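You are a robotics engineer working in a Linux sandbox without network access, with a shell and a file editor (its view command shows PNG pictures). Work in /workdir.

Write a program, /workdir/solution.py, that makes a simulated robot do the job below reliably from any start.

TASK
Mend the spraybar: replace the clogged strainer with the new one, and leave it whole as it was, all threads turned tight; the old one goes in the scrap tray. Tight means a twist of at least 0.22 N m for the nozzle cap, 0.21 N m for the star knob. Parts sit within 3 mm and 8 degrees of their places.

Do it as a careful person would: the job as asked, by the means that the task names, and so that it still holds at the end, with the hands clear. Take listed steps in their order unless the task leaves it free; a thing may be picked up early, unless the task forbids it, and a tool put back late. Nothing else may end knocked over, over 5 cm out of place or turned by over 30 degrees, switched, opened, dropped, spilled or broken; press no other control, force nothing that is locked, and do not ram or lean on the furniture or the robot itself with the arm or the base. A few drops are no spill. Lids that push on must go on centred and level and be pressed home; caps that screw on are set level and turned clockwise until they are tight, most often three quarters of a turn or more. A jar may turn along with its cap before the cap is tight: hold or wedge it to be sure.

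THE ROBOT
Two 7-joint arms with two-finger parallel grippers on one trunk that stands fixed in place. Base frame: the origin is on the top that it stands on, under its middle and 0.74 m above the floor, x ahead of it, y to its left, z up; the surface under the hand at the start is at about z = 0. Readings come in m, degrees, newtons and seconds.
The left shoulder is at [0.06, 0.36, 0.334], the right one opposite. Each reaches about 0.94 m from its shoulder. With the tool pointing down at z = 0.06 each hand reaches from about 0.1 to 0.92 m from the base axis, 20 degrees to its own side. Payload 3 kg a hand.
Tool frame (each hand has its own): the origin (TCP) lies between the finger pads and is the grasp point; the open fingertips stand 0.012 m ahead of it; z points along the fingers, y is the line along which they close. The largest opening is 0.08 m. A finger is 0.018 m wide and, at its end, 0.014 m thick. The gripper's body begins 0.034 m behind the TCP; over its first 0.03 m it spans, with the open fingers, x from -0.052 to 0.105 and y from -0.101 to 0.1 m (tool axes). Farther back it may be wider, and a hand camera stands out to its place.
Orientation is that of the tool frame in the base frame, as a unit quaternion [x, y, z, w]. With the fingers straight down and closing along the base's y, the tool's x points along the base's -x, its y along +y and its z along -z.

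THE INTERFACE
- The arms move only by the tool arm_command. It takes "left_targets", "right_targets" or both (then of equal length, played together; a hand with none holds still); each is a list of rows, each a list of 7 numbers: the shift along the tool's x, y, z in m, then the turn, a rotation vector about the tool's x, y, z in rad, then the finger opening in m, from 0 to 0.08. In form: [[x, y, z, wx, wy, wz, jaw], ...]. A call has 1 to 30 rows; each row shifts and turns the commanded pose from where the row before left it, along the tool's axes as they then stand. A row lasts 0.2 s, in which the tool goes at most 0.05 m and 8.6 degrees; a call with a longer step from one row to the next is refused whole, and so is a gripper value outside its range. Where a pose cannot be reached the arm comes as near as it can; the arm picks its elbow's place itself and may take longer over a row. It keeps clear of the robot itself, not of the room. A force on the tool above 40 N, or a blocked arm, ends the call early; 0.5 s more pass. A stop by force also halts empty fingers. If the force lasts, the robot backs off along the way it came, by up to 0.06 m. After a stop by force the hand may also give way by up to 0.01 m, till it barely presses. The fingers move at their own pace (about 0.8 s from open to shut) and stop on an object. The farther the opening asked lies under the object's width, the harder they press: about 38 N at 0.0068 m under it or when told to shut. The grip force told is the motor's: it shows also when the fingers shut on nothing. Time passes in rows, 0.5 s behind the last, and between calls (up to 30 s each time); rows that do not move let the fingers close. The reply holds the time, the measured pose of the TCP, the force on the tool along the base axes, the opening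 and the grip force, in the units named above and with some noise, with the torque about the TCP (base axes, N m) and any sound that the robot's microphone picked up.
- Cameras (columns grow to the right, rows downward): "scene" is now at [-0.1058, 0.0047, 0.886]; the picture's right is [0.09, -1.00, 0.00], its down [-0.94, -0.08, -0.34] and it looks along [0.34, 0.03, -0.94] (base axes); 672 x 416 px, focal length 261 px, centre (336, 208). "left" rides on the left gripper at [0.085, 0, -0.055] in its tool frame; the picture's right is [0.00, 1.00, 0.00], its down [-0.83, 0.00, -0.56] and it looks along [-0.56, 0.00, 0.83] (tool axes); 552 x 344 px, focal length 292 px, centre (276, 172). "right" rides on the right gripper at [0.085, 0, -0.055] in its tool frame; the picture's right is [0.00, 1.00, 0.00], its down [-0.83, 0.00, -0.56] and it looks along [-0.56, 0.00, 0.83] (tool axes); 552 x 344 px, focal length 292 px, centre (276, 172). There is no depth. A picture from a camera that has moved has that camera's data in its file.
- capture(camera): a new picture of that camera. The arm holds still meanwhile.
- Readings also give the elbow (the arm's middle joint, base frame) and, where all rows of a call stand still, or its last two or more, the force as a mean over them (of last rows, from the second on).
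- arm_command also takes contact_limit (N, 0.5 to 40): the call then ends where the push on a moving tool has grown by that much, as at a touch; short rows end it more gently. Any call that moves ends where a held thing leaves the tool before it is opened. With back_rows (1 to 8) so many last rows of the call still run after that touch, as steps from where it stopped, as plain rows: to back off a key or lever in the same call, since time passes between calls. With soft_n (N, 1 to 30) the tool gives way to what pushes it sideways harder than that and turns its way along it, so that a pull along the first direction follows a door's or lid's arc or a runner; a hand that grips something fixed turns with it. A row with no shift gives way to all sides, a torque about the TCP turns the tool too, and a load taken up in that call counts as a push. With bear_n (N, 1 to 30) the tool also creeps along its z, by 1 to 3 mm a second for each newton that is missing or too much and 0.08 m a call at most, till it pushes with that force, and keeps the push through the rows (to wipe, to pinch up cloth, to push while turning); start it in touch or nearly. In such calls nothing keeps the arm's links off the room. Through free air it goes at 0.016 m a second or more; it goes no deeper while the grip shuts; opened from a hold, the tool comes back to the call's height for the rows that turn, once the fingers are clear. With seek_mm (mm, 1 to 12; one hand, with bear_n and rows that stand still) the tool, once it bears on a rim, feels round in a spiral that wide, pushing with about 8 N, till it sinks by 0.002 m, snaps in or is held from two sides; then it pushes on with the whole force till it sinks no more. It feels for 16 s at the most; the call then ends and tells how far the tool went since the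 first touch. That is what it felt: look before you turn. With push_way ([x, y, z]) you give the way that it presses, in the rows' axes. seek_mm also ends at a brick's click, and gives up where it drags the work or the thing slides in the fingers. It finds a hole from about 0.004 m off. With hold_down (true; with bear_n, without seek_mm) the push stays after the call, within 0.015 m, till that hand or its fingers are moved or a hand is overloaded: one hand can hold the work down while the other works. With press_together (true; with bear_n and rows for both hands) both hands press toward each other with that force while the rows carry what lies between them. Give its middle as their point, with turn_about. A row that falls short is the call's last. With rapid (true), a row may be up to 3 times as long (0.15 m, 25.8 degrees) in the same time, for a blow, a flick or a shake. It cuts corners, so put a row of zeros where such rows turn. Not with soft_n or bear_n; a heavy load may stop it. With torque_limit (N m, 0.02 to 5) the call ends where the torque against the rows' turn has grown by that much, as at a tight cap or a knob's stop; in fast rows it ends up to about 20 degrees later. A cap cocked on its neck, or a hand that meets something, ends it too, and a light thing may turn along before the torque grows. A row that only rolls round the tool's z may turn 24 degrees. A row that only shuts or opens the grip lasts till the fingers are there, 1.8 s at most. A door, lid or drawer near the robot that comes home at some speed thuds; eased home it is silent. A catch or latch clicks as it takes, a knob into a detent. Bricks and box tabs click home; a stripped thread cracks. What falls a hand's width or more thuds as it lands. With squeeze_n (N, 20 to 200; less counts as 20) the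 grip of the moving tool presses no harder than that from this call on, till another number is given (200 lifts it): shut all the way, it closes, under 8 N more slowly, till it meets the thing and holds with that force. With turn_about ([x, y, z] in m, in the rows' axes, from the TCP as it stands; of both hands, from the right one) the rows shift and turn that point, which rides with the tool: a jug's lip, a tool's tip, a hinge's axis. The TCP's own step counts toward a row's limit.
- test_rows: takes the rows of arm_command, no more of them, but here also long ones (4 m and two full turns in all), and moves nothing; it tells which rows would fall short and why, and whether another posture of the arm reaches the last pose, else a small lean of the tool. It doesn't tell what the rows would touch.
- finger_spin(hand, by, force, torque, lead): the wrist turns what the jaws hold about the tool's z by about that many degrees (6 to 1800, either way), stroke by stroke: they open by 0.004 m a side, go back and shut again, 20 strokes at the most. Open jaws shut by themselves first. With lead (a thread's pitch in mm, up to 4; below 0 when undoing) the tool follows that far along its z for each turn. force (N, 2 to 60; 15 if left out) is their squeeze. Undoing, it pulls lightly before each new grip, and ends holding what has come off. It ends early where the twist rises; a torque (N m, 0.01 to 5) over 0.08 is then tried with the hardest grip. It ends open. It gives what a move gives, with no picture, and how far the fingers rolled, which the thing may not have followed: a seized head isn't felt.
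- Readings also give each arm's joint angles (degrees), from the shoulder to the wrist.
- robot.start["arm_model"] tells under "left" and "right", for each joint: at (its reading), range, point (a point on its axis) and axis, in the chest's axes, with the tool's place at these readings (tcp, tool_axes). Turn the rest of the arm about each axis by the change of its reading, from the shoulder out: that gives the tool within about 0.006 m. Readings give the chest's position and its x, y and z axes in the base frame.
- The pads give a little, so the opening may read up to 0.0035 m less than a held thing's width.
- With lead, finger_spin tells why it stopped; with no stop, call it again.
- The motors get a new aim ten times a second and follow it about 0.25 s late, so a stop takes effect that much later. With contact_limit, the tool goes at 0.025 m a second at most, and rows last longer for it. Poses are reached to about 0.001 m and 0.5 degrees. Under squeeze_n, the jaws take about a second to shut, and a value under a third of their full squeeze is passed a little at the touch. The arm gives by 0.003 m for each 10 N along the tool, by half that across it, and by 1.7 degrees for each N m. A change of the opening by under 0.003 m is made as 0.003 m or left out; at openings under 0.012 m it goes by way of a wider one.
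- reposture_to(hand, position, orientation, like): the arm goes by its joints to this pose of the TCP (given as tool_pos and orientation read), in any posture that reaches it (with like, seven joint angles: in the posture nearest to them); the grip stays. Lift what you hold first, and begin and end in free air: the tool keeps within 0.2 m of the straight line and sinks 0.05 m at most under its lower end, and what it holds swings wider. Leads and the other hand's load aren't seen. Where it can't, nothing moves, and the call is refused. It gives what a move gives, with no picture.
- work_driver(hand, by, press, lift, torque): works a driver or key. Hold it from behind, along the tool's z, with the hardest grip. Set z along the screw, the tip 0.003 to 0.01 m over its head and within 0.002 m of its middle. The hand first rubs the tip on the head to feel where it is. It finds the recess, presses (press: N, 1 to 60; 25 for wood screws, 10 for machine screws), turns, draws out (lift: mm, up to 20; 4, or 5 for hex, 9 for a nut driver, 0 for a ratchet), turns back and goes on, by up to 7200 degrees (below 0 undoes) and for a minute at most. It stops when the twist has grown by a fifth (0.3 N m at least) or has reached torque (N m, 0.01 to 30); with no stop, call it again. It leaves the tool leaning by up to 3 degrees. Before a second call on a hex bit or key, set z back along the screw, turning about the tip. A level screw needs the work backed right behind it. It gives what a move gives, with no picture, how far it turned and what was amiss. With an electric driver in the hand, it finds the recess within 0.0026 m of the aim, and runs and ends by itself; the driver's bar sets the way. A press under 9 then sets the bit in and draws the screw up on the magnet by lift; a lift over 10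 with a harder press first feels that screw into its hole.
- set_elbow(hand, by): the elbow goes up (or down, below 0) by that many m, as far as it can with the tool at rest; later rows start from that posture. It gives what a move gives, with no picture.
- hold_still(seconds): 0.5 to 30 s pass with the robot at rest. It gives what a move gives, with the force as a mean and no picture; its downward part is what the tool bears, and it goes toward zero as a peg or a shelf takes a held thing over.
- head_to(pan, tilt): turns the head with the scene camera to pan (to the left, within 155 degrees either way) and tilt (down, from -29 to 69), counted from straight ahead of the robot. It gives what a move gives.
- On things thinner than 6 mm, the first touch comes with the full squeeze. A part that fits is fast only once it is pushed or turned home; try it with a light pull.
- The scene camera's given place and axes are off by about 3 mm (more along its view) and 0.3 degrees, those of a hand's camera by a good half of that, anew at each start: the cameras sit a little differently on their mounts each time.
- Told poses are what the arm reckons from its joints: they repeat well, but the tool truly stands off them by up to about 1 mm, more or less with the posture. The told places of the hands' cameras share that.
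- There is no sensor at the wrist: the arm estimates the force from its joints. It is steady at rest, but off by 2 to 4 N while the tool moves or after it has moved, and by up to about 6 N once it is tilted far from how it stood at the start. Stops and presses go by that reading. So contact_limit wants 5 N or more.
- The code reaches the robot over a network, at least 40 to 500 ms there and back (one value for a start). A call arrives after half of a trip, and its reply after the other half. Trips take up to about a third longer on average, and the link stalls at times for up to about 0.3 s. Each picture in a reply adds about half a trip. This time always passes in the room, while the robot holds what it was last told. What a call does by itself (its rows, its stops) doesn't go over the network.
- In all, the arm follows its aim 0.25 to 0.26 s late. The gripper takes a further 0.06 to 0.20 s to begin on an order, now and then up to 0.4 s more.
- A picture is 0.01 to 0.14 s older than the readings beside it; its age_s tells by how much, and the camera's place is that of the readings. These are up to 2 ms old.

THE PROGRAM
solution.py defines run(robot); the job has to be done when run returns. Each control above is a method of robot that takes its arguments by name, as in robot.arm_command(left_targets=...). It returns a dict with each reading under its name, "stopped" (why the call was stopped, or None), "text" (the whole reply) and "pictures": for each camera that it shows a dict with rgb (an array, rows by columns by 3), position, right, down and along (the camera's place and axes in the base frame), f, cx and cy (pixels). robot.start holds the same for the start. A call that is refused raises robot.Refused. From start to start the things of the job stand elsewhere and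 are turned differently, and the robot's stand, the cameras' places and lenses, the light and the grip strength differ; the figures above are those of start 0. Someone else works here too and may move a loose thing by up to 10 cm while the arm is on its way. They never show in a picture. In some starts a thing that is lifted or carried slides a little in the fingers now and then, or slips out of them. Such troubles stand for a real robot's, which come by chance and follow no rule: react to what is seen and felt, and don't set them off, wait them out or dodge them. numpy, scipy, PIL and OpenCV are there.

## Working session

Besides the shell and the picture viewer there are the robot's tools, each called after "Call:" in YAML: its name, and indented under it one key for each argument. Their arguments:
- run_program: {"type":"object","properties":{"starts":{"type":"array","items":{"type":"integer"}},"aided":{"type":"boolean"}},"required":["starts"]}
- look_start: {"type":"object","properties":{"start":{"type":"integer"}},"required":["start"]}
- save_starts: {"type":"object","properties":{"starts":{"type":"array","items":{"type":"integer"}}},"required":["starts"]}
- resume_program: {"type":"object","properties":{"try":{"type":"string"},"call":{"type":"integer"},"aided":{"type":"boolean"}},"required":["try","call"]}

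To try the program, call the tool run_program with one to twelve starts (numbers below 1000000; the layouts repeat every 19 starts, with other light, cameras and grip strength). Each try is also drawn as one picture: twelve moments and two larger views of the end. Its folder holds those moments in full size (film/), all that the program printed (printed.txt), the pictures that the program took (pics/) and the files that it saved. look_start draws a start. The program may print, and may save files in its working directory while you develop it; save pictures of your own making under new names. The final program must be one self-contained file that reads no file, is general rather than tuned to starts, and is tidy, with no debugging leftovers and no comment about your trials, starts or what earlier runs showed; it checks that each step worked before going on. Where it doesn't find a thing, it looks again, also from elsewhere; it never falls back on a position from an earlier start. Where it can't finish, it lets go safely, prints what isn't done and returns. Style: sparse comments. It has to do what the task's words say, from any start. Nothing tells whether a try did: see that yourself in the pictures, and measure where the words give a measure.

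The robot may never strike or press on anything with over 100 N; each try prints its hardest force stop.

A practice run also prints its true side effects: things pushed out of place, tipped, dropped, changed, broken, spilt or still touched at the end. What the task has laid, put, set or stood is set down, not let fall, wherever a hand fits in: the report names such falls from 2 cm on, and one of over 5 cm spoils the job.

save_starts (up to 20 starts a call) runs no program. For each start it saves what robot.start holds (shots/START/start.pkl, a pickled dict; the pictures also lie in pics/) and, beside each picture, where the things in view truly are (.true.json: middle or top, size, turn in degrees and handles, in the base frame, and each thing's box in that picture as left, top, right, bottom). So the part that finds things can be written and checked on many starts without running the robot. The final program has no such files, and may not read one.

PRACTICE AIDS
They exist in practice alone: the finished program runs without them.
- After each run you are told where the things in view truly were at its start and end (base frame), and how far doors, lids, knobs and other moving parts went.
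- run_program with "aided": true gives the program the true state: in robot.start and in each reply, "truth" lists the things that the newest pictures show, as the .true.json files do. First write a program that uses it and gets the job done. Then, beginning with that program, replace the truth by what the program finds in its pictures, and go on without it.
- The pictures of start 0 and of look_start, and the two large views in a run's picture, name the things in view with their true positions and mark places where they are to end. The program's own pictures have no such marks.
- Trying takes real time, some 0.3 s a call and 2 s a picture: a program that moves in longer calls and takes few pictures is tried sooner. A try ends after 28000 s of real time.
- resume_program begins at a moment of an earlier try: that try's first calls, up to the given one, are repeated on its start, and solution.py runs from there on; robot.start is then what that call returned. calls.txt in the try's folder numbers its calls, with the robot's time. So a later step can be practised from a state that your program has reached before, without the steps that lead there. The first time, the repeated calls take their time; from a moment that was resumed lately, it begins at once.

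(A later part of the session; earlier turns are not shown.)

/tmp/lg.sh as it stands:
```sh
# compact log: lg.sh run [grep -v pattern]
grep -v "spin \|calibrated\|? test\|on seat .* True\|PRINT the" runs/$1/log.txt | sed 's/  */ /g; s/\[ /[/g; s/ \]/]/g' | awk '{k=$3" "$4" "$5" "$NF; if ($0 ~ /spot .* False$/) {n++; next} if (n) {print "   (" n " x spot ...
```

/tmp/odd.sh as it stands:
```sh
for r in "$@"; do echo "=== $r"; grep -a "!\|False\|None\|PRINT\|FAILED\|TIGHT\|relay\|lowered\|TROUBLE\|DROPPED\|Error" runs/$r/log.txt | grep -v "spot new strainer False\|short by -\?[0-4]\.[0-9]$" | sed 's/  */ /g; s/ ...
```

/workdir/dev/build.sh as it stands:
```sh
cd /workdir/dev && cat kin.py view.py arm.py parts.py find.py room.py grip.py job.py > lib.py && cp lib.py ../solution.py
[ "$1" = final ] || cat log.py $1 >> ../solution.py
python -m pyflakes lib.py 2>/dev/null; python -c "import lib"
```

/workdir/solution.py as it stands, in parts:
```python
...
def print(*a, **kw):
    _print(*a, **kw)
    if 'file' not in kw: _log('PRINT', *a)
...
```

```bash
cd /workdir/dev; sed -n 361,705p job.py
```

```text
        R, points = facing(yaw, tilt), np.vstack([HAND, fingers(0.0)])
        touch = np.c_[x - 0.009 * np.sign(tilt), y, np.full(len(x), 0.012)]
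        p = np.r_[part.middle[:2], part.prism().top] - (R @ touch[..., None])[..., 0] * [1, 1, 0]
        p[:, 2] -= (R[:, 2] @ fingers(0.0).T).min(1)
        for move in moves[np.argsort(-merit)[:4]]:
            costs = {arm: 100 * np.hypot(x, y) + np.abs(tilt) / 30 + sum(
                self.rate(arm, p + share * move, R, points, [part], 0.002) for share in (0, 0.5, 1)) / 2 for arm in self.arms}
            k = self.go_best(p, R, costs, 0.015, 0.0)
            if k is not None:
                arm = self.arm
                arm.move(p[k] - 0.004 * UP, step=0.002, contact_limit=8)
                arm.follow([(arm.p - 0.0015 * UP + share * move, R[k]) for share in (0, 1)], step=0.005, contact_limit=20)
                part.foot = part.foot + (arm.p - p[k]) * [1, 1, 0]
                arm.withdraw()
                self.search(part)
                return True
        return False

    def grasped(self, part, hold):
        self.held, self.hold = part, hold
        rise = part.kind.seat + part.kind.entry - self.held_pose()[0][2] if part.mounted else 0.006
        part.mounted = False
        self.arm.shift((max(rise, 0.0) + 0.008) * UP, step=0.008)
        self.feel_hold()

    def held_pose(self):
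        return self.arm.p + self.arm.R @ self.hold.foot, self.arm.R @ self.hold.axes

    def feel_hold(self):
        part = self.held
        if part and self.arm.opening < 0.5 * min(part.kind.width, part.kind.height):
            foot, axes = self.held_pose()
            self.held, part.foot, part.axes = None, foot * [1, 1, 0], about_z(heading(axes[:, 0]))
            raise Lost(f'the {part.name} slipped out')

    def look_at_hold(self, leeway=(0.0015, 0.0015, 0.012, 6)):
        """Notes how the held part has slid and swung in the fingers."""
        arm, part = self.arm, self.held
        across = unit(np.cross(UP, arm.R[:, 1]))
        frame = np.array([across, arm.R[:, 1], np.cross(across, arm.R[:, 1])]).T
        before = self.held_pose()
        match, foot, axes = refine(arm.look(), part.kind, *before, frame, np.multiply(leeway, [1, 1, 1, 0.5 if part.kind is GUARD else 1]))
        if match > 0.45:
            if swing(axes, before[1]) < (1 if part.kind is GUARD else 4):
                foot, axes = foot + (axes - before[1])[:, 2] * part.kind.height / 2, before[1]
            self.hold = clamped(part, foot, axes, arm.p, arm.R)

    # Setting down

    def lower(self, part, place, yaw):
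        """Lowers the held part onto the place beneath it; tells how far above that it has stopped."""
        arm = self.arm
        self.look_at_hold()
        p, R, _ = self.placings(arm, part, self.hold, place[None], [yaw])
        p, R = min(zip(p, R), key=lambda pose: swing(pose[1], arm.R))
        arm.settle(np.r_[p[:2], max(arm.told[0][2], p[2] + 0.005)], R)
        if arm.move(p + 0.004 * UP, step=0.0025, contact_limit=8):
            arm.move(p - 0.006 * UP, step=0.0012, contact_limit=8)
        self.feel_hold()
        return arm.p[2] - p[2]

    def let_go(self):
        arm, part = self.arm, self.held
        part.foot, part.axes = self.held_pose()
        self.held, arm.told = None, (arm.p, arm.R)
        arm.move(arm.p, jaw=arm.opening + 0.013)

    def set_down(self, part, place, yaw):
        """Tells whether the place was free and bore the part."""
        if not -0.005 < self.lower(part, place, yaw) < 0.012:
            self.arm.shift(0.02 * UP, step=0.008)
            return False
        self.let_go()
        self.arm.withdraw()
        if not self.spot(part, [self.arm.look()], 0.012 if part.kind is GUARD else 0.1):
            self.search(part)
        return True

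    def free_places(self, part, wanted, relay):
        """Places for the held part on bare bench, well apart from the rest, with yaws of the tool and costs."""
        places = BENCH[::2, ::2].reshape(-1, 3)
        places = places[np.abs(apart(places, self.arm.chain.shoulder) - 0.5) < 0.27]
        turns = wrap(YAWS[::2])
        yaws = self.arm.yaw + turns
        shape = part.skin[::2] if part.kind is GUARD else circle(part.kind.radius + 0.005, 0.0, 8)
        points = places[:, None, None] + shape @ about_z(yaws).transpose(0, 2, 1)
        cells = np.rint((points - BENCH[0, 0])[..., :2] / 0.01).astype(int).clip(0, np.array(self.bare.shape) - 1)
        room = distance(points, self.room.prisms(without=[part]), 0.07).min(2)
        loose = [other for other in self.room.parts if other is not part and other.foot is not None and not other.mounted]
        inland = np.abs((places - self.bar) @ self.bar_axes[:, 0]) < BENCH_HALF - 0.2
        good = self.bare[cells[..., 0], cells[..., 1]].all(2) & (room > 0.02) & inland[:, None]
        for other in loose:
            good &= distance(points, [other.prism()]).min(2) > (0.09 if other in (self.new, wanted) else 0.04)
        cost = 6 * apart(places, self.arm.p if relay or part.seat is None else part.seat)[:, None] + 14 * (0.07 - room)
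        cost = np.where(good, cost + np.abs(turns) / (60 if part.kind is GUARD else 600), np.inf)
        best = np.argsort(cost.min(1))[:good.any(1).sum()]
        best = np.r_[best[:150], best[150::6]]
        places, yaws, cost = np.repeat(places[best], len(yaws), 0), np.tile(yaws, len(best)), cost[best]
        if relay and len(best):
            regrips = [self.rate(arm, places + part.kind.grip * UP, facing(yaws), HAND, [part], 0.006) + 0.5 * (arm is not part.finder)
                       for arm in self.arms]
            cost += np.min(regrips, 0).reshape(cost.shape).min(1, keepdims=True)
        return places, yaws, cost.ravel()

    def park(self, part, wanted=None, relay=None):
        """Puts the held part down on the bench, away from the wanted one; on a relay to a goal, where a better grip can be had."""
        places, yaws, cost = self.free_places(part, wanted, relay)
        if len(places):
            p, R, strain = self.placings(self.arm, part, self.hold, places, yaws)
            at = np.arange(len(p)) % len(places)
            cost, options = cost[at] + strain, []
            for _ in range(40):
                k = cost.argmin()
                if np.isinf(cost[k]) or len(options) == 6:
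                    break
                poses = self.way(p[k], R[k], 0.016)
                if poses:
                    after = self.prospect(part, p[k], R[k], relay) if relay else 0.0
                    options.append((cost[k] + after + 8 * max(point[2] for point, _ in poses), k))
                cost[(apart(places, places[at[k]])[at] < 0.07) & ((swing(R, R[k]) < 70) | bool(poses))] = np.inf
            for _, k in sorted(options):
                if self.go(p[k], R[k], 0.016) and self.set_down(part, places[at[k]], yaws[at[k]]):
                    return
        raise Trouble(f'no room for the {part.name}')

    def in_tray(self, part):
        floor = self.tray.prism()
        return distance(part.middle * [1, 1, 0], [floor._replace(half=np.subtract(floor.half, 0.005))]) == 0

    def discard(self, part):
        """Sets the held part down in the tray; tells whether it has."""
        for _ in range(3):
            places, yaws = self.goals(part, 'tray')
            p, R, cost = self.placings(self.arm, part, self.hold, places, yaws)
            k = self.go_best(p, R, {self.arm: cost + 15 * np.resize(apart(places, self.tray.foot), len(p))}, 0.06)
            if k is None:
                return False
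            expected = self.tray.foot
            if not self.spot(self.tray, [self.arm.look()], 0.15):
                self.search(self.tray)
            elif apart(self.tray.foot, expected) < 0.01:
                self.arm.move(p[k] + 0.016 * UP, step=0.015)
                self.feel_hold()
                return self.set_down(part, places[k % len(places)], yaws[k % len(places)])
        return False

    def seat(self, part):
        """Lowers the held part into its place on the bar, feeling for the way in if it catches; tells whether it is in."""
        arm, kind = self.arm, part.kind
        places, yaws = self.goals(part, 'seat')
        p, R, cost = self.placings(arm, part, self.hold, places, yaws)
        lift = kind.entry - kind.thread + 0.014
        k = self.go_best(p, R, {arm: cost + 0.3 * np.abs(R[:, :, 0] @ self.bar_axes[:, 0]) + swing(R, arm.R) / 1000}, lift)
        if k is None:
            return False

        def caught():
            self.look_at_hold()
            return self.held_pose()[0][2] > places[k, 2] + kind.short
        if self.lower(part, places[k], yaws[k]) > kind.short and caught():
            arm.follow([arm.told], rest=2, bear_n=8, seek_mm=4, push_way=(arm.told[1].T @ -UP).tolist())
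            arm.told = arm.p, arm.R
            self.feel_hold()
            if caught() and kind is not KNOB:
                arm.shift(lift * UP, step=0.008)
                return False
        part.mounted = True
        return True

    def bring(self, part, goal, wanted=None):
        """Takes a part to its goal: 'seat', 'tray', or None for a free place on the bench."""
        for _ in range(14):
            try:
                direct = self.take(part, goal, wanted)
                if goal is None:
                    return self.park(part, wanted)
                if not (direct and (self.seat(part) if goal == 'seat' else self.discard(part))):
                    self.park(part, relay=goal)
            except Lost as trouble:
                print(trouble)
                self.arm.move(np.maximum(self.arm.p + 0.03 * UP, [-1, -1, 0.1]), jaw=0.08, step=0.02)
                self.search(part)
                if goal is None and part.foot[2] < part.rise(part.axes) + 0.002:
                    return None
                if part is self.cap and goal and not part.mounted and not self.is_home(self.tip):
                    self.fit(self.tip)
            if part.mounted if goal == 'seat' else goal == 'tray' and self.in_tray(part):
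                return None
        raise Trouble(f'could not bring the {part.name} to its place')

    # Threads

    def upright_over(self, part, lift):
        """Brings the handiest arm, fingers down and open, over the part's seat, turned so that the wrist has room to roll."""
        R = facing(heading(self.bar_axes[:, 0]) + YAWS)
        p = np.tile(part.foot + part.kind.grip * UP, (len(R), 1))
        costs = {}
        for arm in self.arms:
            cost = self.rate(arm, p, R, HAND, [part])
            costs[arm] = cost + sum(np.roll(cost.clip(0, 5), k) for k in range(-3, 4)) / 3
            costs[arm] -= 2.0 * (arm is part.finder or (part.kind is KNOB and arm.mount is None))
        if self.go_best(p, R, costs, lift) is None:
            raise Trouble(f'the {part.name} is out of reach')

    def straddle(self, part):
        """Puts the open fingers round a threaded part on the bar, on its axis."""
        kind = part.kind
        self.upright_over(part, 0.06 if kind is KNOB else 0.03)
        arm, R = self.arm, self.arm.told[1]
        if part.finder is None:
            part.finder = arm
            if arm.mount is None and kind is KNOB:
                self.calibrate(part)
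            else:
                for lift in (0.06, 0.026) if kind is KNOB else (0.03,):
                    self.go(part.seat + kind.grip * UP, R, lift)
                    place, misfit = find_level(arm.look(), part, part.seat, 0.02 if kind is KNOB else 0.008)
                    if misfit < 2:
                        part.assign(place, part.axes)
        self.go(part.foot + kind.grip * UP, R, 0.026, kind.width + 0.016)
        arm.settle(part.foot + kind.grip * UP, R)

    def screw(self, part, way, until, **options):
        """Turns a part up (-1) or down (1) its thread, keeping the hand on its axis; tells whether it came to the end."""
        arm, kind = self.arm, part.kind
        gone = 0.0
        while gone < 2.2 * kind.thread:
            reply = arm.spin(by=way * 1080, lead=way * kind.pitch, **options)
            if until in reply['text']:
                return True
            gone += max(abs(reply['fingers rolled']), 180) / 360 * kind.pitch / 1000
            height = min(gone, kind.thread) if way < 0 else max(kind.thread - gone, 0.002)
            arm.settle(part.seat + (kind.grip + height) * UP, facing(arm.yaw))
        return False

    def unscrew(self, part):
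        self.straddle(part)
        arm = self.arm
        if not self.screw(part, -1, 'come off', force=30, torque=1.0):
            raise Trouble(f'the {part.name} does not come off')
        self.grasped(part, clamped(part, arm.p - part.kind.grip * UP, part.axes, arm.p, arm.R))

    def tighten(self, part):
        """Tells whether the twist rose to the torque."""
        if self.hold.lean > 3 or abs(self.hold.foot[2] - part.kind.grip) > 0.004:
            self.let_go()
            part.foot = np.r_[part.seat[:2], part.foot[2]]
            self.arm.withdraw()
        if not self.held:
            self.straddle(part)
        self.held = None
        return self.screw(part, 1, 'torque asked', force=25, torque=TWIST)

    # The job

    def find_clogged(self):
        for x in (0.0, 0.08, -0.08):
            view = self.view_of(self.bar + self.bar_axes @ [x, 0, 0.05], 0.3)
            if view:
                tag = (view.on_level(np.argwhere(view.mask('orange'))[:, ::-1], 0.048) - self.bar) @ self.bar_axes
                along = tag[(np.abs(tag[:, 1]) < 0.035), 0]
                votes = (np.abs(along[:, None] - NOZZLES) < 0.04).sum(0)
                if votes.max() > 40 and votes.max() > 0.7 * votes.sum():
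                    if self.new.foot is None:
                        self.spot(self.new, [view])
                    return NOZZLES[votes.argmax()]
        raise Trouble('the tag on the clogged nozzle was not found')

    def remove_guard(self):
        right, left = (knob.seat * [1, 1, 0] for knob in self.knobs)
        self.set_bar((left + right) / 2, about_z(heading(left - right)))
        self.bring(self.guard, None)
        self.guard.finder = self.arm

    def remove_cap(self):
        x = self.find_clogged()
        self.room.add_bar(self.bar, self.bar_axes, opened=x)
        for part in (self.cap, self.tip, self.old):
            part.assign(self.bar + x * self.bar_axes[:, 0], self.bar_axes)
        self.bring(self.cap, None)
        for part in (self.tip, self.old, self.new):
            part.assign(self.cap.seat, self.bar_axes, mounted=part is not self.new)
            part.finder = self.cap.finder

    def discard_old(self):
        if self.tray.foot is None:
            self.search(self.tray)
        self.bring(self.old, 'tray')

    def is_home(self, part):
        """Looks, twice if need be, whether the part is all the way down on its seat."""
        for view in (self.arm.look, partial(self.view_of, part.seat + part.kind.height * UP, 0.16, tilts=(0,))):
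            view = view()
            if view and self.spot_on_seat(part, view) and part.foot[2] < part.seat[2] + 0.003:
                part.foot = part.seat
                return True
        self.search(part)
        return part.mounted and part.foot[2] < part.seat[2] + 0.003

    def fit(self, part):
        """Puts a part back on the bar and makes sure that it is home, and tight if it has a thread."""
        for _ in range(4):
            self.bring(part, 'seat')
            tight = self.tighten(part) if part.kind.thread else True
            if self.held:
                self.let_go()
            self.arm.move(np.maximum(self.arm.told[0], [-1, -1, part.seat[2] + part.kind.grip + HOVER]), step=0.012)
            if self.is_home(part) and tight:
                return
        raise Trouble(f'the {part.name} does not go home')

    def steps(self):
        return [('find the spraybar', self.survey),
                *((f'take off the {knob.name}', partial(self.bring, knob, None)) for knob in self.knobs),
                ('take off the guard', self.remove_guard),
                ('take off the cap', self.remove_cap),
                ('take out the tip', partial(self.bring, self.tip, None)),
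                ('put the clogged strainer in the tray', self.discard_old),
                *((f'fit the {part.name}', partial(self.fit, part))
                  for part in (self.new, self.tip, self.cap, self.guard, *self.knobs[::-1]))]

    def stand_down(self):
        """Puts down whatever is in the hand and moves clear."""
        with suppress(Trouble):
            if self.held:
                self.park(self.held)
        if self.held:
            self.arm.move(self.arm.p * [1, 1, 0], step=0.004, contact_limit=8)
            self.let_go()
            self.arm.withdraw()
        if self.arm:
            self.home()


def run(robot):
    job = Job(robot)
    steps = job.steps()
    try:
        while steps:
            steps[0][1]()
            steps.pop(0)
    except (Trouble, robot.Refused) as trouble:
        print(f'Stopped: {trouble}. Not done:', '; '.join(name for name, _ in steps))
    with suppress(robot.Refused):
        job.stand_down()
```

```bash
cd /workdir; export OMP_NUM_THREADS=1; sh dev/build.sh; tail -3 solution.py; python -c "print([(n, n%19) for n in range(200,212)])"
```

```text
    try: _run(_Robot(robot))
    except Exception as e: traceback.print_exc(file=_LOG); print('CRASH', repr(e))
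    _log('cpu %.0f s' % (time.process_time() - t))
[(200, 10), (201, 11), (202, 12), (203, 13), (204, 14), (205, 15), (206, 16), (207, 17), (208, 18), (209, 0), (210, 1), (211, 2)]
```

Call:
run_program:
  starts: [200,201,202,203,204,205,206,207,208,209,210,211]
  aided: true

```text
start 200: the program ran to its end; ended at 790 s after 258 calls; force stops 0; side effects: none; picture: runs/033_start200/film.png
truly, at the start (base frame, m): brass tip middle [0.26, 0.235, 0.09], turned -90.0 degrees; new strainer middle [0.223, 0.265, 0.017], turned 150.0 degrees; brass tip middle [0.26, 0.145, 0.09], turned -90.0 degrees; brass tip middle [0.26, 0.055, 0.09], turned -90.0 degrees; brass tip middle [0.26, -0.035, 0.09], turned -90.0 degrees; nozzle guard middle [0.26, 0.1, 0.089], turned -90.0 degrees; star knob middle [0.26, 0.288, 0.105], turned -90.0 degrees; star knob middle [0.26, -0.088, 0.105], turned -90.0 degrees; leaflet middle [0.573, 0.161, 0.133], turned -107.0 degrees; strainer block middle [0.25, 0.39, 0.015], turned -90.0 degrees
truly, at the end (base frame, m): brass tip middle [0.26, 0.235, 0.09], turned -90.0 degrees; new strainer middle [0.21, 0.253, 0.009], turned 158.0 degrees; brass tip middle [0.159, 0.04, 0.012], turned -90.0 degrees; brass tip middle [0.26, 0.055, 0.09], turned -90.0 degrees; brass tip middle [0.26, -0.035, 0.09], turned -90.0 degrees; nozzle guard middle [0.46, -0.439, 0.007], turned -90.0 degrees; nozzle cap middle [0.26, 0.235, 0.075], turned -90.0 degrees; nozzle cap middle [0.16, 0.16, 0.015], turned -89.0 degrees; nozzle cap middle [0.26, 0.055, 0.075], turned -90.0 degrees; nozzle cap middle [0.26, -0.035, 0.075], turned -90.0 degrees; star knob middle [0.36, 0.34, 0.009], turned 18.0 degrees; star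 knob middle [0.142, -0.1, 0.009], turned -70.0 degrees; clogged strainer middle [0.26, -0.235, 0.021], turned -149.0 degrees; scrap tray top [0.26, -0.235, 0.004], turned -90.0 degrees; scrap tray middle [0.26, -0.235, 0.014], turned -90.0 degrees
Stopped: no hand fits at the new strainer. Not done: fit the new strainer; fit the tip; fit the cap; fit the guard; fit the left knob; fit the right knob

start 201: the program ran to its end; ended at 1587 s after 457 calls; force stops 0; side effects: none; picture: runs/033_start201/film.png
truly, at the start (base frame, m): brass tip middle [0.26, 0.235, 0.09], turned -90.0 degrees; new strainer middle [0.233, 0.361, 0.009], turned 89.0 degrees; brass tip middle [0.26, 0.145, 0.09], turned -90.0 degrees; brass tip middle [0.26, 0.055, 0.09], turned -90.0 degrees; brass tip middle [0.26, -0.035, 0.09], turned -90.0 degrees; nozzle guard middle [0.26, 0.1, 0.089], turned -90.0 degrees; star knob middle [0.26, 0.288, 0.105], turned -90.0 degrees; star knob middle [0.26, -0.088, 0.105], turned -90.0 degrees; penetrating oil can middle [0.69, -0.45, 0.099], turned -96.0 degrees; leaflet middle [0.439, 0.115, 0.133], turned -100.0 degrees; strainer block middle [0.174, 0.324, 0.015], turned -104.0 degrees
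truly, at the end (base frame, m): brass tip middle [0.26, 0.235, 0.09], turned -90.0 degrees; brass tip middle [0.259, 0.145, 0.09], turned -122.0 degrees; brass tip middle [0.26, 0.055, 0.09], turned -90.0 degrees; brass tip middle [0.26, -0.035, 0.09], turned -90.0 degrees; nozzle guard middle [0.261, 0.1, 0.089], turned -90.0 degrees; nozzle cap middle [0.26, -0.035, 0.075], turned -90.0 degrees; star knob middle [0.26, 0.288, 0.105], turned 88.0 degrees; star knob middle [0.26, -0.088, 0.105], turned -97.0 degrees; clogged strainer middle [0.261, -0.237, 0.021], turned -106.0 degrees; leaflet middle [0.439, 0.115, 0.133], turned -100.0 degrees; strainer block middle [0.174, 0.324, 0.015], turned -104.0 degrees

start 202: the program ran to its end; ended at 1739 s after 435 calls; force stops 0; side effects: none; picture: runs/033_start202/film.png
truly, at the start (base frame, m): brass tip middle [0.21, 0.185, 0.09], turned -90.0 degrees; new strainer middle [0.27, 0.108, 0.017], turned 20.0 degrees; brass tip middle [0.21, 0.095, 0.09], turned -90.0 degrees; brass tip middle [0.21, 0.005, 0.09], turned -90.0 degrees; brass tip middle [0.21, -0.085, 0.09], turned -90.0 degrees; nozzle guard middle [0.21, 0.05, 0.089], turned -90.0 degrees; nozzle cap middle [0.21, 0.185, 0.075], turned -90.0 degrees; nozzle cap middle [0.21, 0.095, 0.075], turned -90.0 degrees; nozzle cap middle [0.21, 0.005, 0.075], turned -90.0 degrees; nozzle cap middle [0.21, -0.085, 0.075], turned -90.0 degrees; star knob middle [0.21, 0.238, 0.105], turned -90.0 degrees; star knob middle [0.21, -0.138, 0.105], turned -90.0 degrees; scrap tray top [0.21, -0.285, 0.004], turned -90.0 degrees; penetrating oil can middle [0.64, -0.5, 0.099], turned -96.0 degrees; leaflet middle [0.487, -0.018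, 0.133], turned -75.0 degrees; thread tape box middle [0.64, 0.57, 0.045], turned -86.0 degrees
truly, at the end (base frame, m): brass tip middle [0.21, 0.185, 0.09], turned -90.0 degrees; brass tip middle [0.21, 0.095, 0.09], turned -136.0 degrees; brass tip middle [0.21, 0.005, 0.09], turned -90.0 degrees; brass tip middle [0.21, -0.085, 0.09], turned -90.0 degrees; nozzle guard middle [0.209, 0.051, 0.089], turned -90.0 degrees; nozzle cap middle [0.21, 0.185, 0.075], turned -90.0 degrees; nozzle cap middle [0.21, 0.095, 0.075], turned 59.0 degrees; nozzle cap middle [0.21, 0.005, 0.075], turned -90.0 degrees; nozzle cap middle [0.21, -0.085, 0.075], turned -90.0 degrees; star knob middle [0.21, 0.238, 0.105], turned 111.0 degrees; star knob middle [0.21, -0.138, 0.105], turned -37.0 degrees; clogged strainer middle [0.231, -0.271, 0.021], turned -152.0 degrees; scrap tray top [0.21, -0.285, 0.004], turned -90.0 degrees; leaflet middle [0.487, -0.018, 0.133], turned -75.0 degrees

start 203: the program ran to its end; ended at 1446 s after 423 calls; force stops 0; side effects: none; picture: runs/033_start203/film.png
truly, at the start (base frame, m): new strainer middle [0.35, 0.382, 0.017], turned 144.0 degrees; brass tip middle [0.31, 0.195, 0.09], turned -90.0 degrees; brass tip middle [0.31, 0.105, 0.09], turned -90.0 degrees; brass tip middle [0.31, 0.015, 0.09], turned -90.0 degrees; nozzle guard middle [0.31, 0.15, 0.089], turned -90.0 degrees; star knob middle [0.31, 0.338, 0.105], turned -90.0 degrees; star knob middle [0.31, -0.038, 0.105], turned -90.0 degrees; scrap tray top [0.31, -0.185, 0.004], turned -90.0 degrees; leaflet middle [0.612, 0.174, 0.133], turned -74.0 degrees; strainer block middle [0.3, 0.44, 0.015], turned -90.0 degrees; scrap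 tray middle [0.31, -0.185, 0.014], turned -90.0 degrees; thread tape box middle [0.74, 0.67, 0.045], turned -86.0 degrees
truly, at the end (base frame, m): brass tip middle [0.31, 0.195, 0.09], turned -111.0 degrees; brass tip middle [0.31, 0.105, 0.09], turned -90.0 degrees; brass tip middle [0.31, 0.015, 0.09], turned -90.0 degrees; nozzle guard middle [0.309, 0.149, 0.089], turned -90.0 degrees; nozzle cap middle [0.31, 0.015, 0.075], turned -90.0 degrees; star knob middle [0.31, 0.338, 0.105], turned 35.0 degrees; star knob middle [0.31, -0.038, 0.105], turned 24.0 degrees; clogged strainer middle [0.333, -0.171, 0.021], turned -120.0 degrees; scrap tray top [0.31, -0.185, 0.004], turned -90.0 degrees; leaflet middle [0.612, 0.174, 0.133], turned -74.0 degrees; strainer block middle [0.3, 0.44, 0.015], turned -90.0 degrees

start 204: the program ran to its end; ended at 1473 s after 445 calls; force stops 0; side effects: none; picture: runs/033_start204/film.png
truly, at the start (base frame, m): brass tip middle [0.21, 0.135, 0.09], turned -90.0 degrees; new strainer middle [0.108, 0.258, 0.017], turned -23.0 degrees; brass tip middle [0.21, 0.045, 0.09], turned -90.0 degrees; brass tip middle [0.21, -0.045, 0.09], turned -90.0 degrees; nozzle guard middle [0.21, 0.0, 0.089], turned -90.0 degrees; star knob middle [0.21, 0.188, 0.105], turned -90.0 degrees; star knob middle [0.21, -0.188, 0.105], turned -90.0 degrees; scrap tray top [0.21, -0.335, 0.004], turned -90.0 degrees; penetrating oil can middle [0.64, -0.55, 0.099], turned -96.0 degrees; leaflet middle [0.525, 0.039, 0.133], turned -102.0 degrees
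truly, at the end (base frame, m): brass tip middle [0.21, 0.135, 0.09], turned -90.0 degrees; brass tip middle [0.209, 0.045, 0.09], turned -79.0 degrees; brass tip middle [0.21, -0.045, 0.09], turned -90.0 degrees; brass tip middle [0.21, -0.135, 0.09], turned -90.0 degrees; nozzle guard middle [0.21, 0.0, 0.089], turned -90.0 degrees; nozzle cap middle [0.21, -0.135, 0.075], turned -90.0 degrees; star knob middle [0.21, 0.188, 0.105], turned 46.0 degrees; star knob middle [0.21, -0.188, 0.105], turned -3.0 degrees; clogged strainer middle [0.235, -0.334, 0.021], turned 121.0 degrees; scrap tray top [0.21, -0.335, 0.004], turned -90.0 degrees; leaflet middle [0.525, 0.039, 0.133], turned -102.0 degrees; strainer block middle [0.2, 0.29, 0.015], turned -90.0 degrees

start 205: the program ran to its end; ended at 1028 s after 355 calls; force stops 0; side effects: none; picture: runs/033_start205/film.png
truly, at the start (base frame, m): new strainer middle [0.403, 0.206, 0.017], turned 113.0 degrees; nozzle guard middle [0.31, 0.15, 0.089], turned -90.0 degrees; nozzle cap middle [0.31, 0.285, 0.075], turned -90.0 degrees; nozzle cap middle [0.31, 0.195, 0.075], turned -90.0 degrees; nozzle cap middle [0.31, 0.105, 0.075], turned -90.0 degrees; nozzle cap middle [0.31, 0.015, 0.075], turned -90.0 degrees; star knob middle [0.31, 0.338, 0.105], turned -90.0 degrees; leaflet middle [0.662, 0.131, 0.133], turned -81.0 degrees; strainer block middle [0.3, 0.44, 0.015], turned -90.0 degrees; thread tape box middle [0.74, 0.67, 0.045], turned -86.0 degrees
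truly, at the end (base frame, m): brass tip middle [0.31, 0.285, 0.09], turned -90.0 degrees; brass tip middle [0.311, 0.195, 0.09], turned 116.0 degrees; brass tip middle [0.31, 0.105, 0.09], turned -90.0 degrees; brass tip middle [0.31, 0.015, 0.09], turned -90.0 degrees; nozzle guard middle [0.519, -0.16, 0.007], turned -90.0 degrees; nozzle cap middle [0.31, 0.285, 0.075], turned -90.0 degrees; nozzle cap middle [0.31, 0.195, 0.075], turned 35.0 degrees; nozzle cap middle [0.31, 0.105, 0.075], turned -90.0 degrees; nozzle cap middle [0.31, 0.015, 0.075], turned -90.0 degrees; star knob middle [0.198, 0.2, 0.009], turned 80.0 degrees; star knob middle [0.44, -0.04, 0.009], turned 71.0 degrees; clogged strainer middle [0.333, -0.171, 0.021], turned -30.0 degrees; scrap tray top [0.31, -0.185, 0.004], turned -90.0 degrees; scrap tray middle [0.31, -0.185, 0.014], turned -90.0 degrees
the guard slipped out
Stopped: no hand fits at the guard. Not done: fit the guard; fit the left knob; fit the right knob

start 206: the program ran to its end; ended at 1413 s after 406 calls; force stops 0; side effects: none; picture: runs/033_start206/film.png
truly, at the start (base frame, m): brass tip middle [0.26, 0.135, 0.09], turned -90.0 degrees; new strainer middle [0.198, 0.191, 0.017], turned 49.0 degrees; brass tip middle [0.26, 0.045, 0.09], turned -90.0 degrees; brass tip middle [0.26, -0.045, 0.09], turned -90.0 degrees; brass tip middle [0.26, -0.135, 0.09], turned -90.0 degrees; nozzle guard middle [0.26, 0.0, 0.089], turned -90.0 degrees; nozzle cap middle [0.26, 0.135, 0.075], turned -90.0 degrees; nozzle cap middle [0.26, 0.045, 0.075], turned -90.0 degrees; nozzle cap middle [0.26, -0.045, 0.075], turned -90.0 degrees; nozzle cap middle [0.26, -0.135, 0.075], turned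 -90.0 degrees; star knob middle [0.26, 0.188, 0.105], turned -90.0 degrees; star knob middle [0.26, -0.188, 0.105], turned -90.0 degrees; leaflet middle [0.501, -0.066, 0.133], turned -75.0 degrees; penetrating oil can middle [0.69, -0.55, 0.099], turned -96.0 degrees
truly, at the end (base frame, m): brass tip middle [0.26, 0.135, 0.09], turned -90.0 degrees; brass tip middle [0.26, 0.045, 0.09], turned -35.0 degrees; brass tip middle [0.26, -0.045, 0.09], turned -90.0 degrees; brass tip middle [0.26, -0.135, 0.09], turned -90.0 degrees; nozzle guard middle [0.26, 0.0, 0.089], turned -90.0 degrees; nozzle cap middle [0.26, 0.135, 0.075], turned -90.0 degrees; nozzle cap middle [0.26, 0.045, 0.075], turned -65.0 degrees; nozzle cap middle [0.26, -0.045, 0.075], turned -90.0 degrees; nozzle cap middle [0.26, -0.135, 0.075], turned -90.0 degrees; star knob middle [0.26, 0.188, 0.105], turned -119.0 degrees; star knob middle [0.26, -0.188, 0.105], turned -125.0 degrees; clogged strainer middle [0.262, -0.334, 0.021], turned -89.0 degrees; scrap tray top [0.26, -0.335, 0.004], turned -90.0 degrees; strainer block middle [0.25, 0.29, 0.015], turned -90.0 degrees; leaflet middle [0.501, -0.066, 0.133], turned -75.0 degrees

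start 207: the program ran to its end; ended at 1462 s after 411 calls; force stops 0; side effects: none; picture: runs/033_start207/film.png
truly, at the start (base frame, m): nozzle guard middle [0.31, 0.05, 0.089], turned -90.0 degrees; star knob middle [0.31, 0.238, 0.105], turned -90.0 degrees; star knob middle [0.31, -0.138, 0.105], turned -90.0 degrees; scrap tray top [0.31, -0.285, 0.004], turned -90.0 degrees; leaflet middle [0.544, -0.045, 0.133], turned -80.0 degrees; penetrating oil can middle [0.74, -0.5, 0.099], turned -96.0 degrees; thread tape box middle [0.74, 0.57, 0.045], turned -86.0 degrees; strainer block middle [0.3, 0.34, 0.015], turned -90.0 degrees
truly, at the end (base frame, m): brass tip middle [0.31, 0.005, 0.09], turned -90.0 degrees; brass tip middle [0.31, -0.085, 0.09], turned -90.0 degrees; nozzle guard middle [0.31, 0.051, 0.089], turned -90.0 degrees; nozzle cap middle [0.31, 0.005, 0.075], turned -90.0 degrees; nozzle cap middle [0.31, -0.085, 0.075], turned -90.0 degrees; star knob middle [0.31, 0.238, 0.105], turned -11.0 degrees; star knob middle [0.31, -0.138, 0.105], turned -77.0 degrees; clogged strainer middle [0.311, -0.291, 0.021], turned 105.0 degrees; scrap tray top [0.31, -0.285, 0.004], turned -90.0 degrees; strainer block middle [0.3, 0.34, 0.015], turned -90.0 degrees; leaflet middle [0.544, -0.045, 0.133], turned -80.0 degrees

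start 208: the program ran to its end; ended at 1517 s after 449 calls; force stops 0; side effects: none; picture: runs/033_start208/film.png
truly, at the start (base frame, m): nozzle guard middle [0.26, 0.2, 0.089], turned -90.0 degrees; star knob middle [0.26, 0.012, 0.105], turned -90.0 degrees; scrap tray top [0.26, -0.135, 0.004], turned -90.0 degrees; leaflet middle [0.458, 0.281, 0.133], turned -78.0 degrees
truly, at the end (base frame, m): brass tip middle [0.26, 0.065, 0.09], turned -90.0 degrees; nozzle guard middle [0.26, 0.201, 0.089], turned -90.0 degrees; nozzle cap middle [0.26, 0.065, 0.075], turned -90.0 degrees; star knob middle [0.26, 0.388, 0.105], turned -123.0 degrees; star knob middle [0.26, 0.012, 0.105], turned -94.0 degrees; clogged strainer middle [0.254, -0.124, 0.021], turned -105.0 degrees; scrap tray top [0.26, -0.135, 0.004], turned -90.0 degrees; leaflet middle [0.458, 0.281, 0.133], turned -78.0 degrees

start 209: the program ran to its end; ended at 1481 s after 445 calls; force stops 0; side effects: none; picture: runs/033_start209/film.png
truly, at the start (base frame, m): new strainer middle [0.202, 0.363, 0.017], turned 37.0 degrees; nozzle guard middle [0.21, 0.0, 0.089], turned -90.0 degrees; star knob middle [0.21, 0.188, 0.105], turned -90.0 degrees; star knob middle [0.21, -0.188, 0.105], turned -90.0 degrees; scrap tray top [0.21, -0.335, 0.004], turned -90.0 degrees; penetrating oil can middle [0.64, -0.55, 0.099], turned -96.0 degrees; leaflet middle [0.454, 0.014, 0.133], turned -78.0 degrees; scrap tray middle [0.21, -0.335, 0.014], turned -90.0 degrees
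truly, at the end (base frame, m): brass tip middle [0.21, -0.135, 0.09], turned -90.0 degrees; nozzle guard middle [0.21, -0.001, 0.089], turned -90.0 degrees; nozzle cap middle [0.21, -0.135, 0.075], turned -90.0 degrees; star knob middle [0.21, 0.188, 0.105], turned -167.0 degrees; star knob middle [0.21, -0.188, 0.105], turned 143.0 degrees; clogged strainer middle [0.235, -0.337, 0.021], turned -120.0 degrees; scrap tray top [0.21, -0.335, 0.004], turned -90.0 degrees; leaflet middle [0.454, 0.014, 0.133], turned -78.0 degrees; strainer block middle [0.2, 0.29, 0.015], turned -90.0 degrees
the left knob slipped out

start 210: the program ran to its end; ended at 1330 s after 401 calls; force stops 0; side effects: none; picture: runs/033_start210/film.png
truly, at the start (base frame, m): brass tip middle [0.31, 0.235, 0.09], turned -90.0 degrees; new strainer middle [0.236, 0.432, 0.017], turned -127.0 degrees; brass tip middle [0.31, 0.145, 0.09], turned -90.0 degrees; brass tip middle [0.31, 0.055, 0.09], turned -90.0 degrees; brass tip middle [0.31, -0.035, 0.09], turned -90.0 degrees; nozzle guard middle [0.31, 0.1, 0.089], turned -90.0 degrees; nozzle cap middle [0.31, 0.235, 0.075], turned -90.0 degrees; nozzle cap middle [0.31, 0.145, 0.075], turned -90.0 degrees; nozzle cap middle [0.31, 0.055, 0.075], turned -90.0 degrees; nozzle cap middle [0.31, -0.035, 0.075], turned -90.0 degrees; star knob middle [0.31, 0.288, 0.105], turned -90.0 degrees; star knob middle [0.31, -0.088, 0.105], turned -90.0 degrees; leaflet middle [0.523, 0.137, 0.133], turned -101.0 degrees; strainer block middle [0.3, 0.39, 0.015], turned -90.0 degrees; scrap tray middle [0.31, -0.235, 0.014], turned -90.0 degrees
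truly, at the end (base frame, m): brass tip middle [0.31, 0.235, 0.09], turned -90.0 degrees; brass tip middle [0.31, 0.145, 0.09], turned -166.0 degrees; brass tip middle [0.31, 0.055, 0.09], turned -90.0 degrees; brass tip middle [0.31, -0.035, 0.09], turned -90.0 degrees; nozzle guard middle [0.311, 0.1, 0.089], turned -90.0 degrees; nozzle cap middle [0.31, 0.235, 0.075], turned -90.0 degrees; nozzle cap middle [0.31, 0.145, 0.075], turned 79.0 degrees; nozzle cap middle [0.31, 0.055, 0.075], turned -90.0 degrees; nozzle cap middle [0.31, -0.035, 0.075], turned -90.0 degrees; star knob middle [0.31, 0.288, 0.105], turned 34.0 degrees; star knob middle [0.31, -0.088, 0.105], turned -47.0 degrees; clogged strainer middle [0.339, -0.243, 0.021], turned -120.0 degrees; leaflet middle [0.523, 0.137, 0.133], turned -101.0 degrees; strainer block middle [0.3, 0.39, 0.015], turned -90.0 degrees

start 211: the program ran to its end; ended at 1447 s after 446 calls; force stops 0; side effects: none; picture: runs/033_start211/film.png
truly, at the start (base frame, m): brass tip middle [0.31, 0.235, 0.09], turned -90.0 degrees; new strainer middle [0.268, 0.469, 0.017], turned -134.0 degrees; brass tip middle [0.31, 0.145, 0.09], turned -90.0 degrees; nozzle guard middle [0.31, 0.1, 0.089], turned -90.0 degrees; nozzle cap middle [0.31, 0.235, 0.075], turned -90.0 degrees; nozzle cap middle [0.31, 0.145, 0.075], turned -90.0 degrees; nozzle cap middle [0.31, 0.055, 0.075], turned -90.0 degrees; nozzle cap middle [0.31, -0.035, 0.075], turned -90.0 degrees; star knob middle [0.31, 0.288, 0.105], turned -90.0 degrees; star knob middle [0.31, -0.088, 0.105], turned -90.0 degrees; leaflet middle [0.529, -0.025, 0.133], turned -96.0 degrees; penetrating oil can middle [0.74,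 -0.45, 0.099], turned -96.0 degrees; scrap tray middle [0.31, -0.235, 0.014], turned -90.0 degrees; strainer block middle [0.3, 0.39, 0.015], turned -90.0 degrees
truly, at the end (base frame, m): brass tip middle [0.31, 0.235, 0.09], turned -90.0 degrees; brass tip middle [0.311, 0.145, 0.09], turned -63.0 degrees; brass tip middle [0.31, 0.055, 0.09], turned -90.0 degrees; brass tip middle [0.31, -0.035, 0.09], turned -90.0 degrees; nozzle guard middle [0.309, 0.101, 0.089], turned -90.0 degrees; nozzle cap middle [0.31, 0.235, 0.075], turned -90.0 degrees; nozzle cap middle [0.31, 0.145, 0.075], turned 78.0 degrees; nozzle cap middle [0.31, 0.055, 0.075], turned -90.0 degrees; nozzle cap middle [0.31, -0.035, 0.075], turned -90.0 degrees; star knob middle [0.31, 0.288, 0.105], turned -44.0 degrees; star knob middle [0.31, -0.088, 0.105], turned -47.0 degrees; clogged strainer middle [0.332, -0.232, 0.021], turned -119.0 degrees; scrap tray top [0.31, -0.235, 0.004], turned -90.0 degrees; leaflet middle [0.529, -0.025, 0.133], turned -96.0 degrees; strainer block middle [0.3, 0.39, 0.015], turned -90.0 degrees
```

```bash
cd /workdir; sh /tmp/lg.sh 033_start200 | sed -n '/STEP 7/,$p'; echo; sh /tmp/lg.sh 033_start205 | sed -n '/STEP 10/,$p'; sh /tmp/odd.sh 033_start209 033_start201
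```

```text
[236 735] == STEP 7 fit the new strainer
[244 748] hover new strainer None
[247 762] ! move drag ['stopped in row 10 (right hand): the force on the tool changed by as much as was asked; the']
   (1 x spot False)
[255 776] spot new strainer True [0.22 0.268 0.007] err [-1.2 -0.6 -0.2] lean 82/81
[255 776] DRAG new strainer True
[255 776] hover new strainer None
[255 776] DRAG new strainer False
[255 776] PRINT Stopped: no hand fits at the new strainer. Not done: fit the new strainer; fit the tip; fit the cap; fit the guard; fit the left knob;
[258 790] cpu 28 s

[317 963] == STEP 10 fit the guard
[319 968] hover guard ('r [0.52 -0.158 0.051] yaw 90 tilt -0 roll 0', 'jaw 0.062', '', '')
[320 968] spot guard True [0.519 -0.159 0.] err [0.6 0.2 0.] lean 0/0
[328 978] ! move shift ['stopped in row 2 (right hand): the held thing left the tool; the commanded pose is now the']
[334 987] on seat guard False
   (3 x spot False)
[346 1003] on seat guard False
   (1 x spot False)
[352 1014] spot guard True [0.156 0.341 0.] err [362.8 -500.9 0.] lean 0/0
[352 1014] hover guard None
[352 1014] DRAG guard False
[352 1014] PRINT Stopped: no hand fits at the guard. Not done: fit the guard; fit the left knob; fit the right knob
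[355 1028] cpu 28 s
=== 033_start209
[106 506] ! go park ['heard: thud', 'stopped in row 30 (right hand): the held thing left the tool; 
[106 517] PRINT the left knob slipped out
[325 989] hover left knob None
[328 996] ! move drag ['stopped in row 10 (right hand): the force on the tool changed by as much as was asked; the']
[333 1006] hover left knob None
[336 1014] ! move drag ['stopped in row 10 (right hand): the force on the tool changed by as much as was asked; the']
[343 1030] hover left knob ('r [0.279 0.096 0.058] yaw -9 tilt 25 roll 11', 'jaw 0.041', 'TIGHT', 'relay')
=== 033_start201
[247 774] hover new strainer ('r [0.244 0.359 0.056] yaw 159 tilt -8 roll 12', 'jaw 0.030', 'TIGHT', 'relay')
```

```bash
cd /workdir; for f in runs/0[0-3]*/log.txt; do r=$(dirname $f); case $r in runs/032*) continue;; esac; grep -a -q "left the tool\|slipped" $f && { echo "== $r"; grep -a -B2 -A3 "left the tool" $f | grep -av "spin\|test" | sed 's/  */ /g' | cut -c1-150; }; done 2>/dev/null | head -90
```

```text
== runs/022_start4
[230 715] spot tip True [0.119 0.16 0. ] true-belief [-0.7 -0.1 0. ] tilt 0/0 yaw 0.0/-0
[238 724] hold tip r [0.119 0.16 0.021] yaw 90 tilt -0 q [ 51 36 28 128 -40 25 22] op 0.0122 true-belief [0.1 1. 0. ] tilt 1/0 yaw 0.0/-0 fit [1.6, -1
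[241 725] ! go go_best ['stopped in row 13 (right hand): the held thing left the tool; the commanded pose is now the measured one']
[241 728] PRINT the tip slipped out
[245 732] spot tip True [0.229 0.205 0.012] true-belief [-1.4 0.2 0.1] tilt 106/105 yaw 174.0/-50
[245 732] spot tray False
== runs/024_start4
[199 660] == STEP 6 put the clogged strainer in the tray
[201 664] hover clogged strainer ('r [0.314 0.145 0.122] yaw 60 tilt 8 roll 0', 'jaw 0.033', '', '')
[211 674] ! go go_best ['stopped in row 5 (right hand): the held thing left the tool; the commanded pose is now the']
[211 676] PRINT the clogged strainer slipped out
[215 679] spot clogged strainer False
[218 681] spot clogged strainer False
--
[284 785] hover tip ('r [0.221 0.201 0.056] yaw 14 tilt 0 roll -0', 'jaw 0.025', '', '')
[285 785] spot tip True [0.22 0.2 0. ] err [-1.5 0.6 0. ] lean 0/0
[293 793] ! move shift ['stopped in row 2 (right hand): the held thing left the tool; the commanded pose is now the']
[293 795] PRINT the tip slipped out
[297 799] spot tip True [0.22 0.201 0. ] err [-1.7 -0.4 0. ] lean 0/0
[297 799] spot block True [0.304 0.395 0. ] err [-4.2 -5.5 0. ] lean 0/0
== runs/025_start1
[307 786] spot tip True [0.108 0.098 0.012] err [-0.1 -0.7 0. ] lean 106/106
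[316 795] hold tip r [0.106 0.077 0.029] yaw 84 tilt 8 roll -0 op 0.0126 dz -21.1 err [-0. 0.1 -5.9] lean 106/93
[326 795] ! go park ['stopped in row 1 (right hand): the held thing left the tool; the commanded pose is now the']
[326 799] PRINT the tip slipped out
[330 802] spot tip True [0.11 0.097 0.012] err [-0.1 -0.7 0. ] lean 106/106
[333 812] hover tip ('r [0.105 0.076 0.051] yaw -103 tilt -8 roll 0', 'jaw 0.025', '', 'relay')
[334 812] spot tip True [0.109 0.097 0.012] err [-0.5 -1. 0. ] lean 106/106
[342 819] ! move shift ['stopped in row 2 (right hand): the held thing left the tool; the commanded pose is now the']
[342 821] PRINT the tip slipped out
[346 824] spot tip True [0.109 0.096 0.012] err [-0.2 0.9 0. ] lean 106/106
[348 829] hover tip ('r [0.105 0.075 0.05 ] yaw -100 tilt -8 roll -0', 'jaw 0.025', '', 'relay')
== runs/025_start12
== runs/025_start7
== runs/025_start8
== runs/026_start101
[125 543] == STEP 3 take off the guard
[127 549] hover guard ('r [0.311 0.1 0.131] yaw 90 tilt -0 roll 0', 'jaw 0.062', '', '')
[146 573] ! go park ['stopped in row 7 (right hand): the held thing left the tool; the commanded pose is now the']
[146 575] PRINT the guard slipped out
[150 579] spot guard True [ 0.486 -0.417 0. ] err [-0.1 -1. 0. ] lean 0/0
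[150 579] == STEP 4 take off the cap
== runs/026_start109
[338 907] hover guard ('r [ 0.421 -0.52 0.047] yaw 90 tilt -0 roll 0', 'jaw 0.062', '', '')
[339 907] spot guard True [ 0.42 -0.52 0. ] err [-0.3 0.4 0. ] lean 0/0
[349 917] ! go go_best ['stopped in row 6 (right hand): the held thing left the tool; the commanded pose is now the']
[349 919] PRINT the guard slipped out
[353 922] spot guard True [ 0.43 -0.469 0. ] err [-0.2 0.7 0. ] lean 0/0
[353 922] spot tray True [ 0.207 -0.334 0. ] err [ 2.9 -0.9 0. ] lean 0/0
== runs/026_start111
[222 706] == STEP 6 put the clogged strainer in the tray
[229 727] hover clogged strainer ('l [0.258 0.044 0.123] yaw 120 tilt -0 roll -0', 'jaw 0.033', '', '')
[237 735] ! move shift ['stopped in row 5 (left hand): the held thing left the tool; the commanded pose is now the ']
[237 736] PRINT the clogged strainer slipped out
[241 739] on seat clogged strainer True dz 0.4 err [ 1.5 0.5 -0.4] lean 0/0
[243 742] hover clogged strainer ('l [0.258 0.045 0.123] yaw 120 tilt -0 roll 0', 'jaw 0.033', '', '')
== runs/033_start205
[319 968] hover guard ('r [ 0.52 -0.158 0.051] yaw 90 tilt -0 roll 0', 'jaw 0.062', '', '')
[320 968] spot guard True [ 0.519 -0.159 0. ] err [0.6 0.2 0. ] lean 0/0
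[328 978] ! move shift ['stopped in row 2 (right hand): the held thing left the tool; the commanded pose is now the']
[330 984] PRINT the guard slipped out
[334 987] on seat guard False
[337 989] spot guard False
== runs/033_start209
[106 506] ! go park ['heard: thud', 'stopped in row 30 (right hand): the held thing left the tool; the commanded pose is now th']
[106 517] PRINT the left knob slipped out
[110 520] spot left knob True [0.291 0.147 0.015] err [-0.7 1.7 0.7] lean 90/90
[110 520] == STEP 3 take off the guard
```

```bash
cd /workdir; ls runs/033_start205 | tr '\n' ' '; cat /tmp/m.py; cat /tmp/data.py; du -sh runs; df -h . | tail -1
```

```text
calls.txt film film.png log.txt pics printed.txt s006_survey.pkl s008_survey.pkl s013_survey.pkl s015_survey.pkl s021_calibrate.pkl s025_calibrate.pkl s028_calibrate.pkl s031_calibrate.pkl s059_look_at_hold.pkl s068_set_down.pkl s079_calibrate.pkl s083_calibrate.pkl s086_calibrate.pkl s089_calibrate.pkl s117_look_at_hold.pkl s126_set_down.pkl s145_look_at_hold.pkl s154_set_down.pkl s157_view_of.pkl s162_straddle.pkl s180_look_at_hold.pkl s189_set_down.pkl s209_look_at_hold.pkl s218_set_down.pkl s232_discard.pkl s234_look_at_hold.pkl s243_set_down.pkl s246_take.pkl s257_look_at_hold.pkl s266_is_home.pkl s269_take.pkl s280_look_at_hold.pkl s289_is_home.pkl s292_take.pkl s303_look_at_hold.pkl s317_is_home.pkl s320_take.pkl s334_view_of.pkl s337_view_of.pkl s340_view_of.pkl s343_view_of.pkl s346_view_of.pkl s349_view_of.pkl s352_view_of.pkl solution.py step0.st step1.st step10.st step2.st step3.st step4.st step5.st step6.st step7.st step8.st step9.st import sys,pickle,glob,numpy as np,cv2
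from PIL import Image
# usage: m.py out cols scale pkl...
out,cols,scale=sys.argv[1],int(sys.argv[2]),float(sys.argv[3])
ims=[]
for f in sys.argv[4:]:
    r=pickle.load(open(f,'rb')); pic=list(r['pictures'].values())[0]
    im=np.ascontiguousarray(pic['rgb']); im=cv2.resize(im,None,fx=scale,fy=scale,interpolation=cv2.INTER_AREA if scale<1 else cv2.INTER_CUBIC)
    cv2.putText(im,f.split('/')[-1][:-4],(3,14),0,.45,(255,0,255),1); ims.append(im)
while len(ims)%cols: ims.append(ims[0]*0)
Image.fromarray(np.vstack([np.hstack(ims[i:i+cols]) for i in range(0,len(ims),cols)])).save(out)
import sys,glob,pickle; sys.path.insert(0,'/workdir/dev')
from lib import *
np.set_printoptions(precision=2,suppress=True,linewidth=200)
TRUE={'right knob': 'star knob', 'left knob': 'star knob', 'guard': 'nozzle guard', 'cap': 'nozzle cap', 'tip': 'brass tip','clogged strainer': 'clogged strainer', 'new strainer': 'new strainer'}
KINDS={'right knob':KNOB,'left knob':KNOB,'guard':GUARD,'cap':CAP,'tip':TIP,'clogged strainer':CLOGGED,'new strainer':STRAINER}
def load(f):
    r=pickle.load(open(f,'rb')); s=r['state']; pic=list(r['pictures'].values())[0]
    return r,s,View(pic,s['gain'],np.zeros(6) if s['mount'] is None else s['mount'])
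def true_of(r,name,near):
    c=[t for t in r.get('truth') or [] if t['name']==TRUE[name] and 'centre' in t]
    return min(c,key=lambda t:np.linalg.norm(t['centre']-near),default=None)
2.5G	runs
/dev/vda        252G  4.0G   78G   5% /
```

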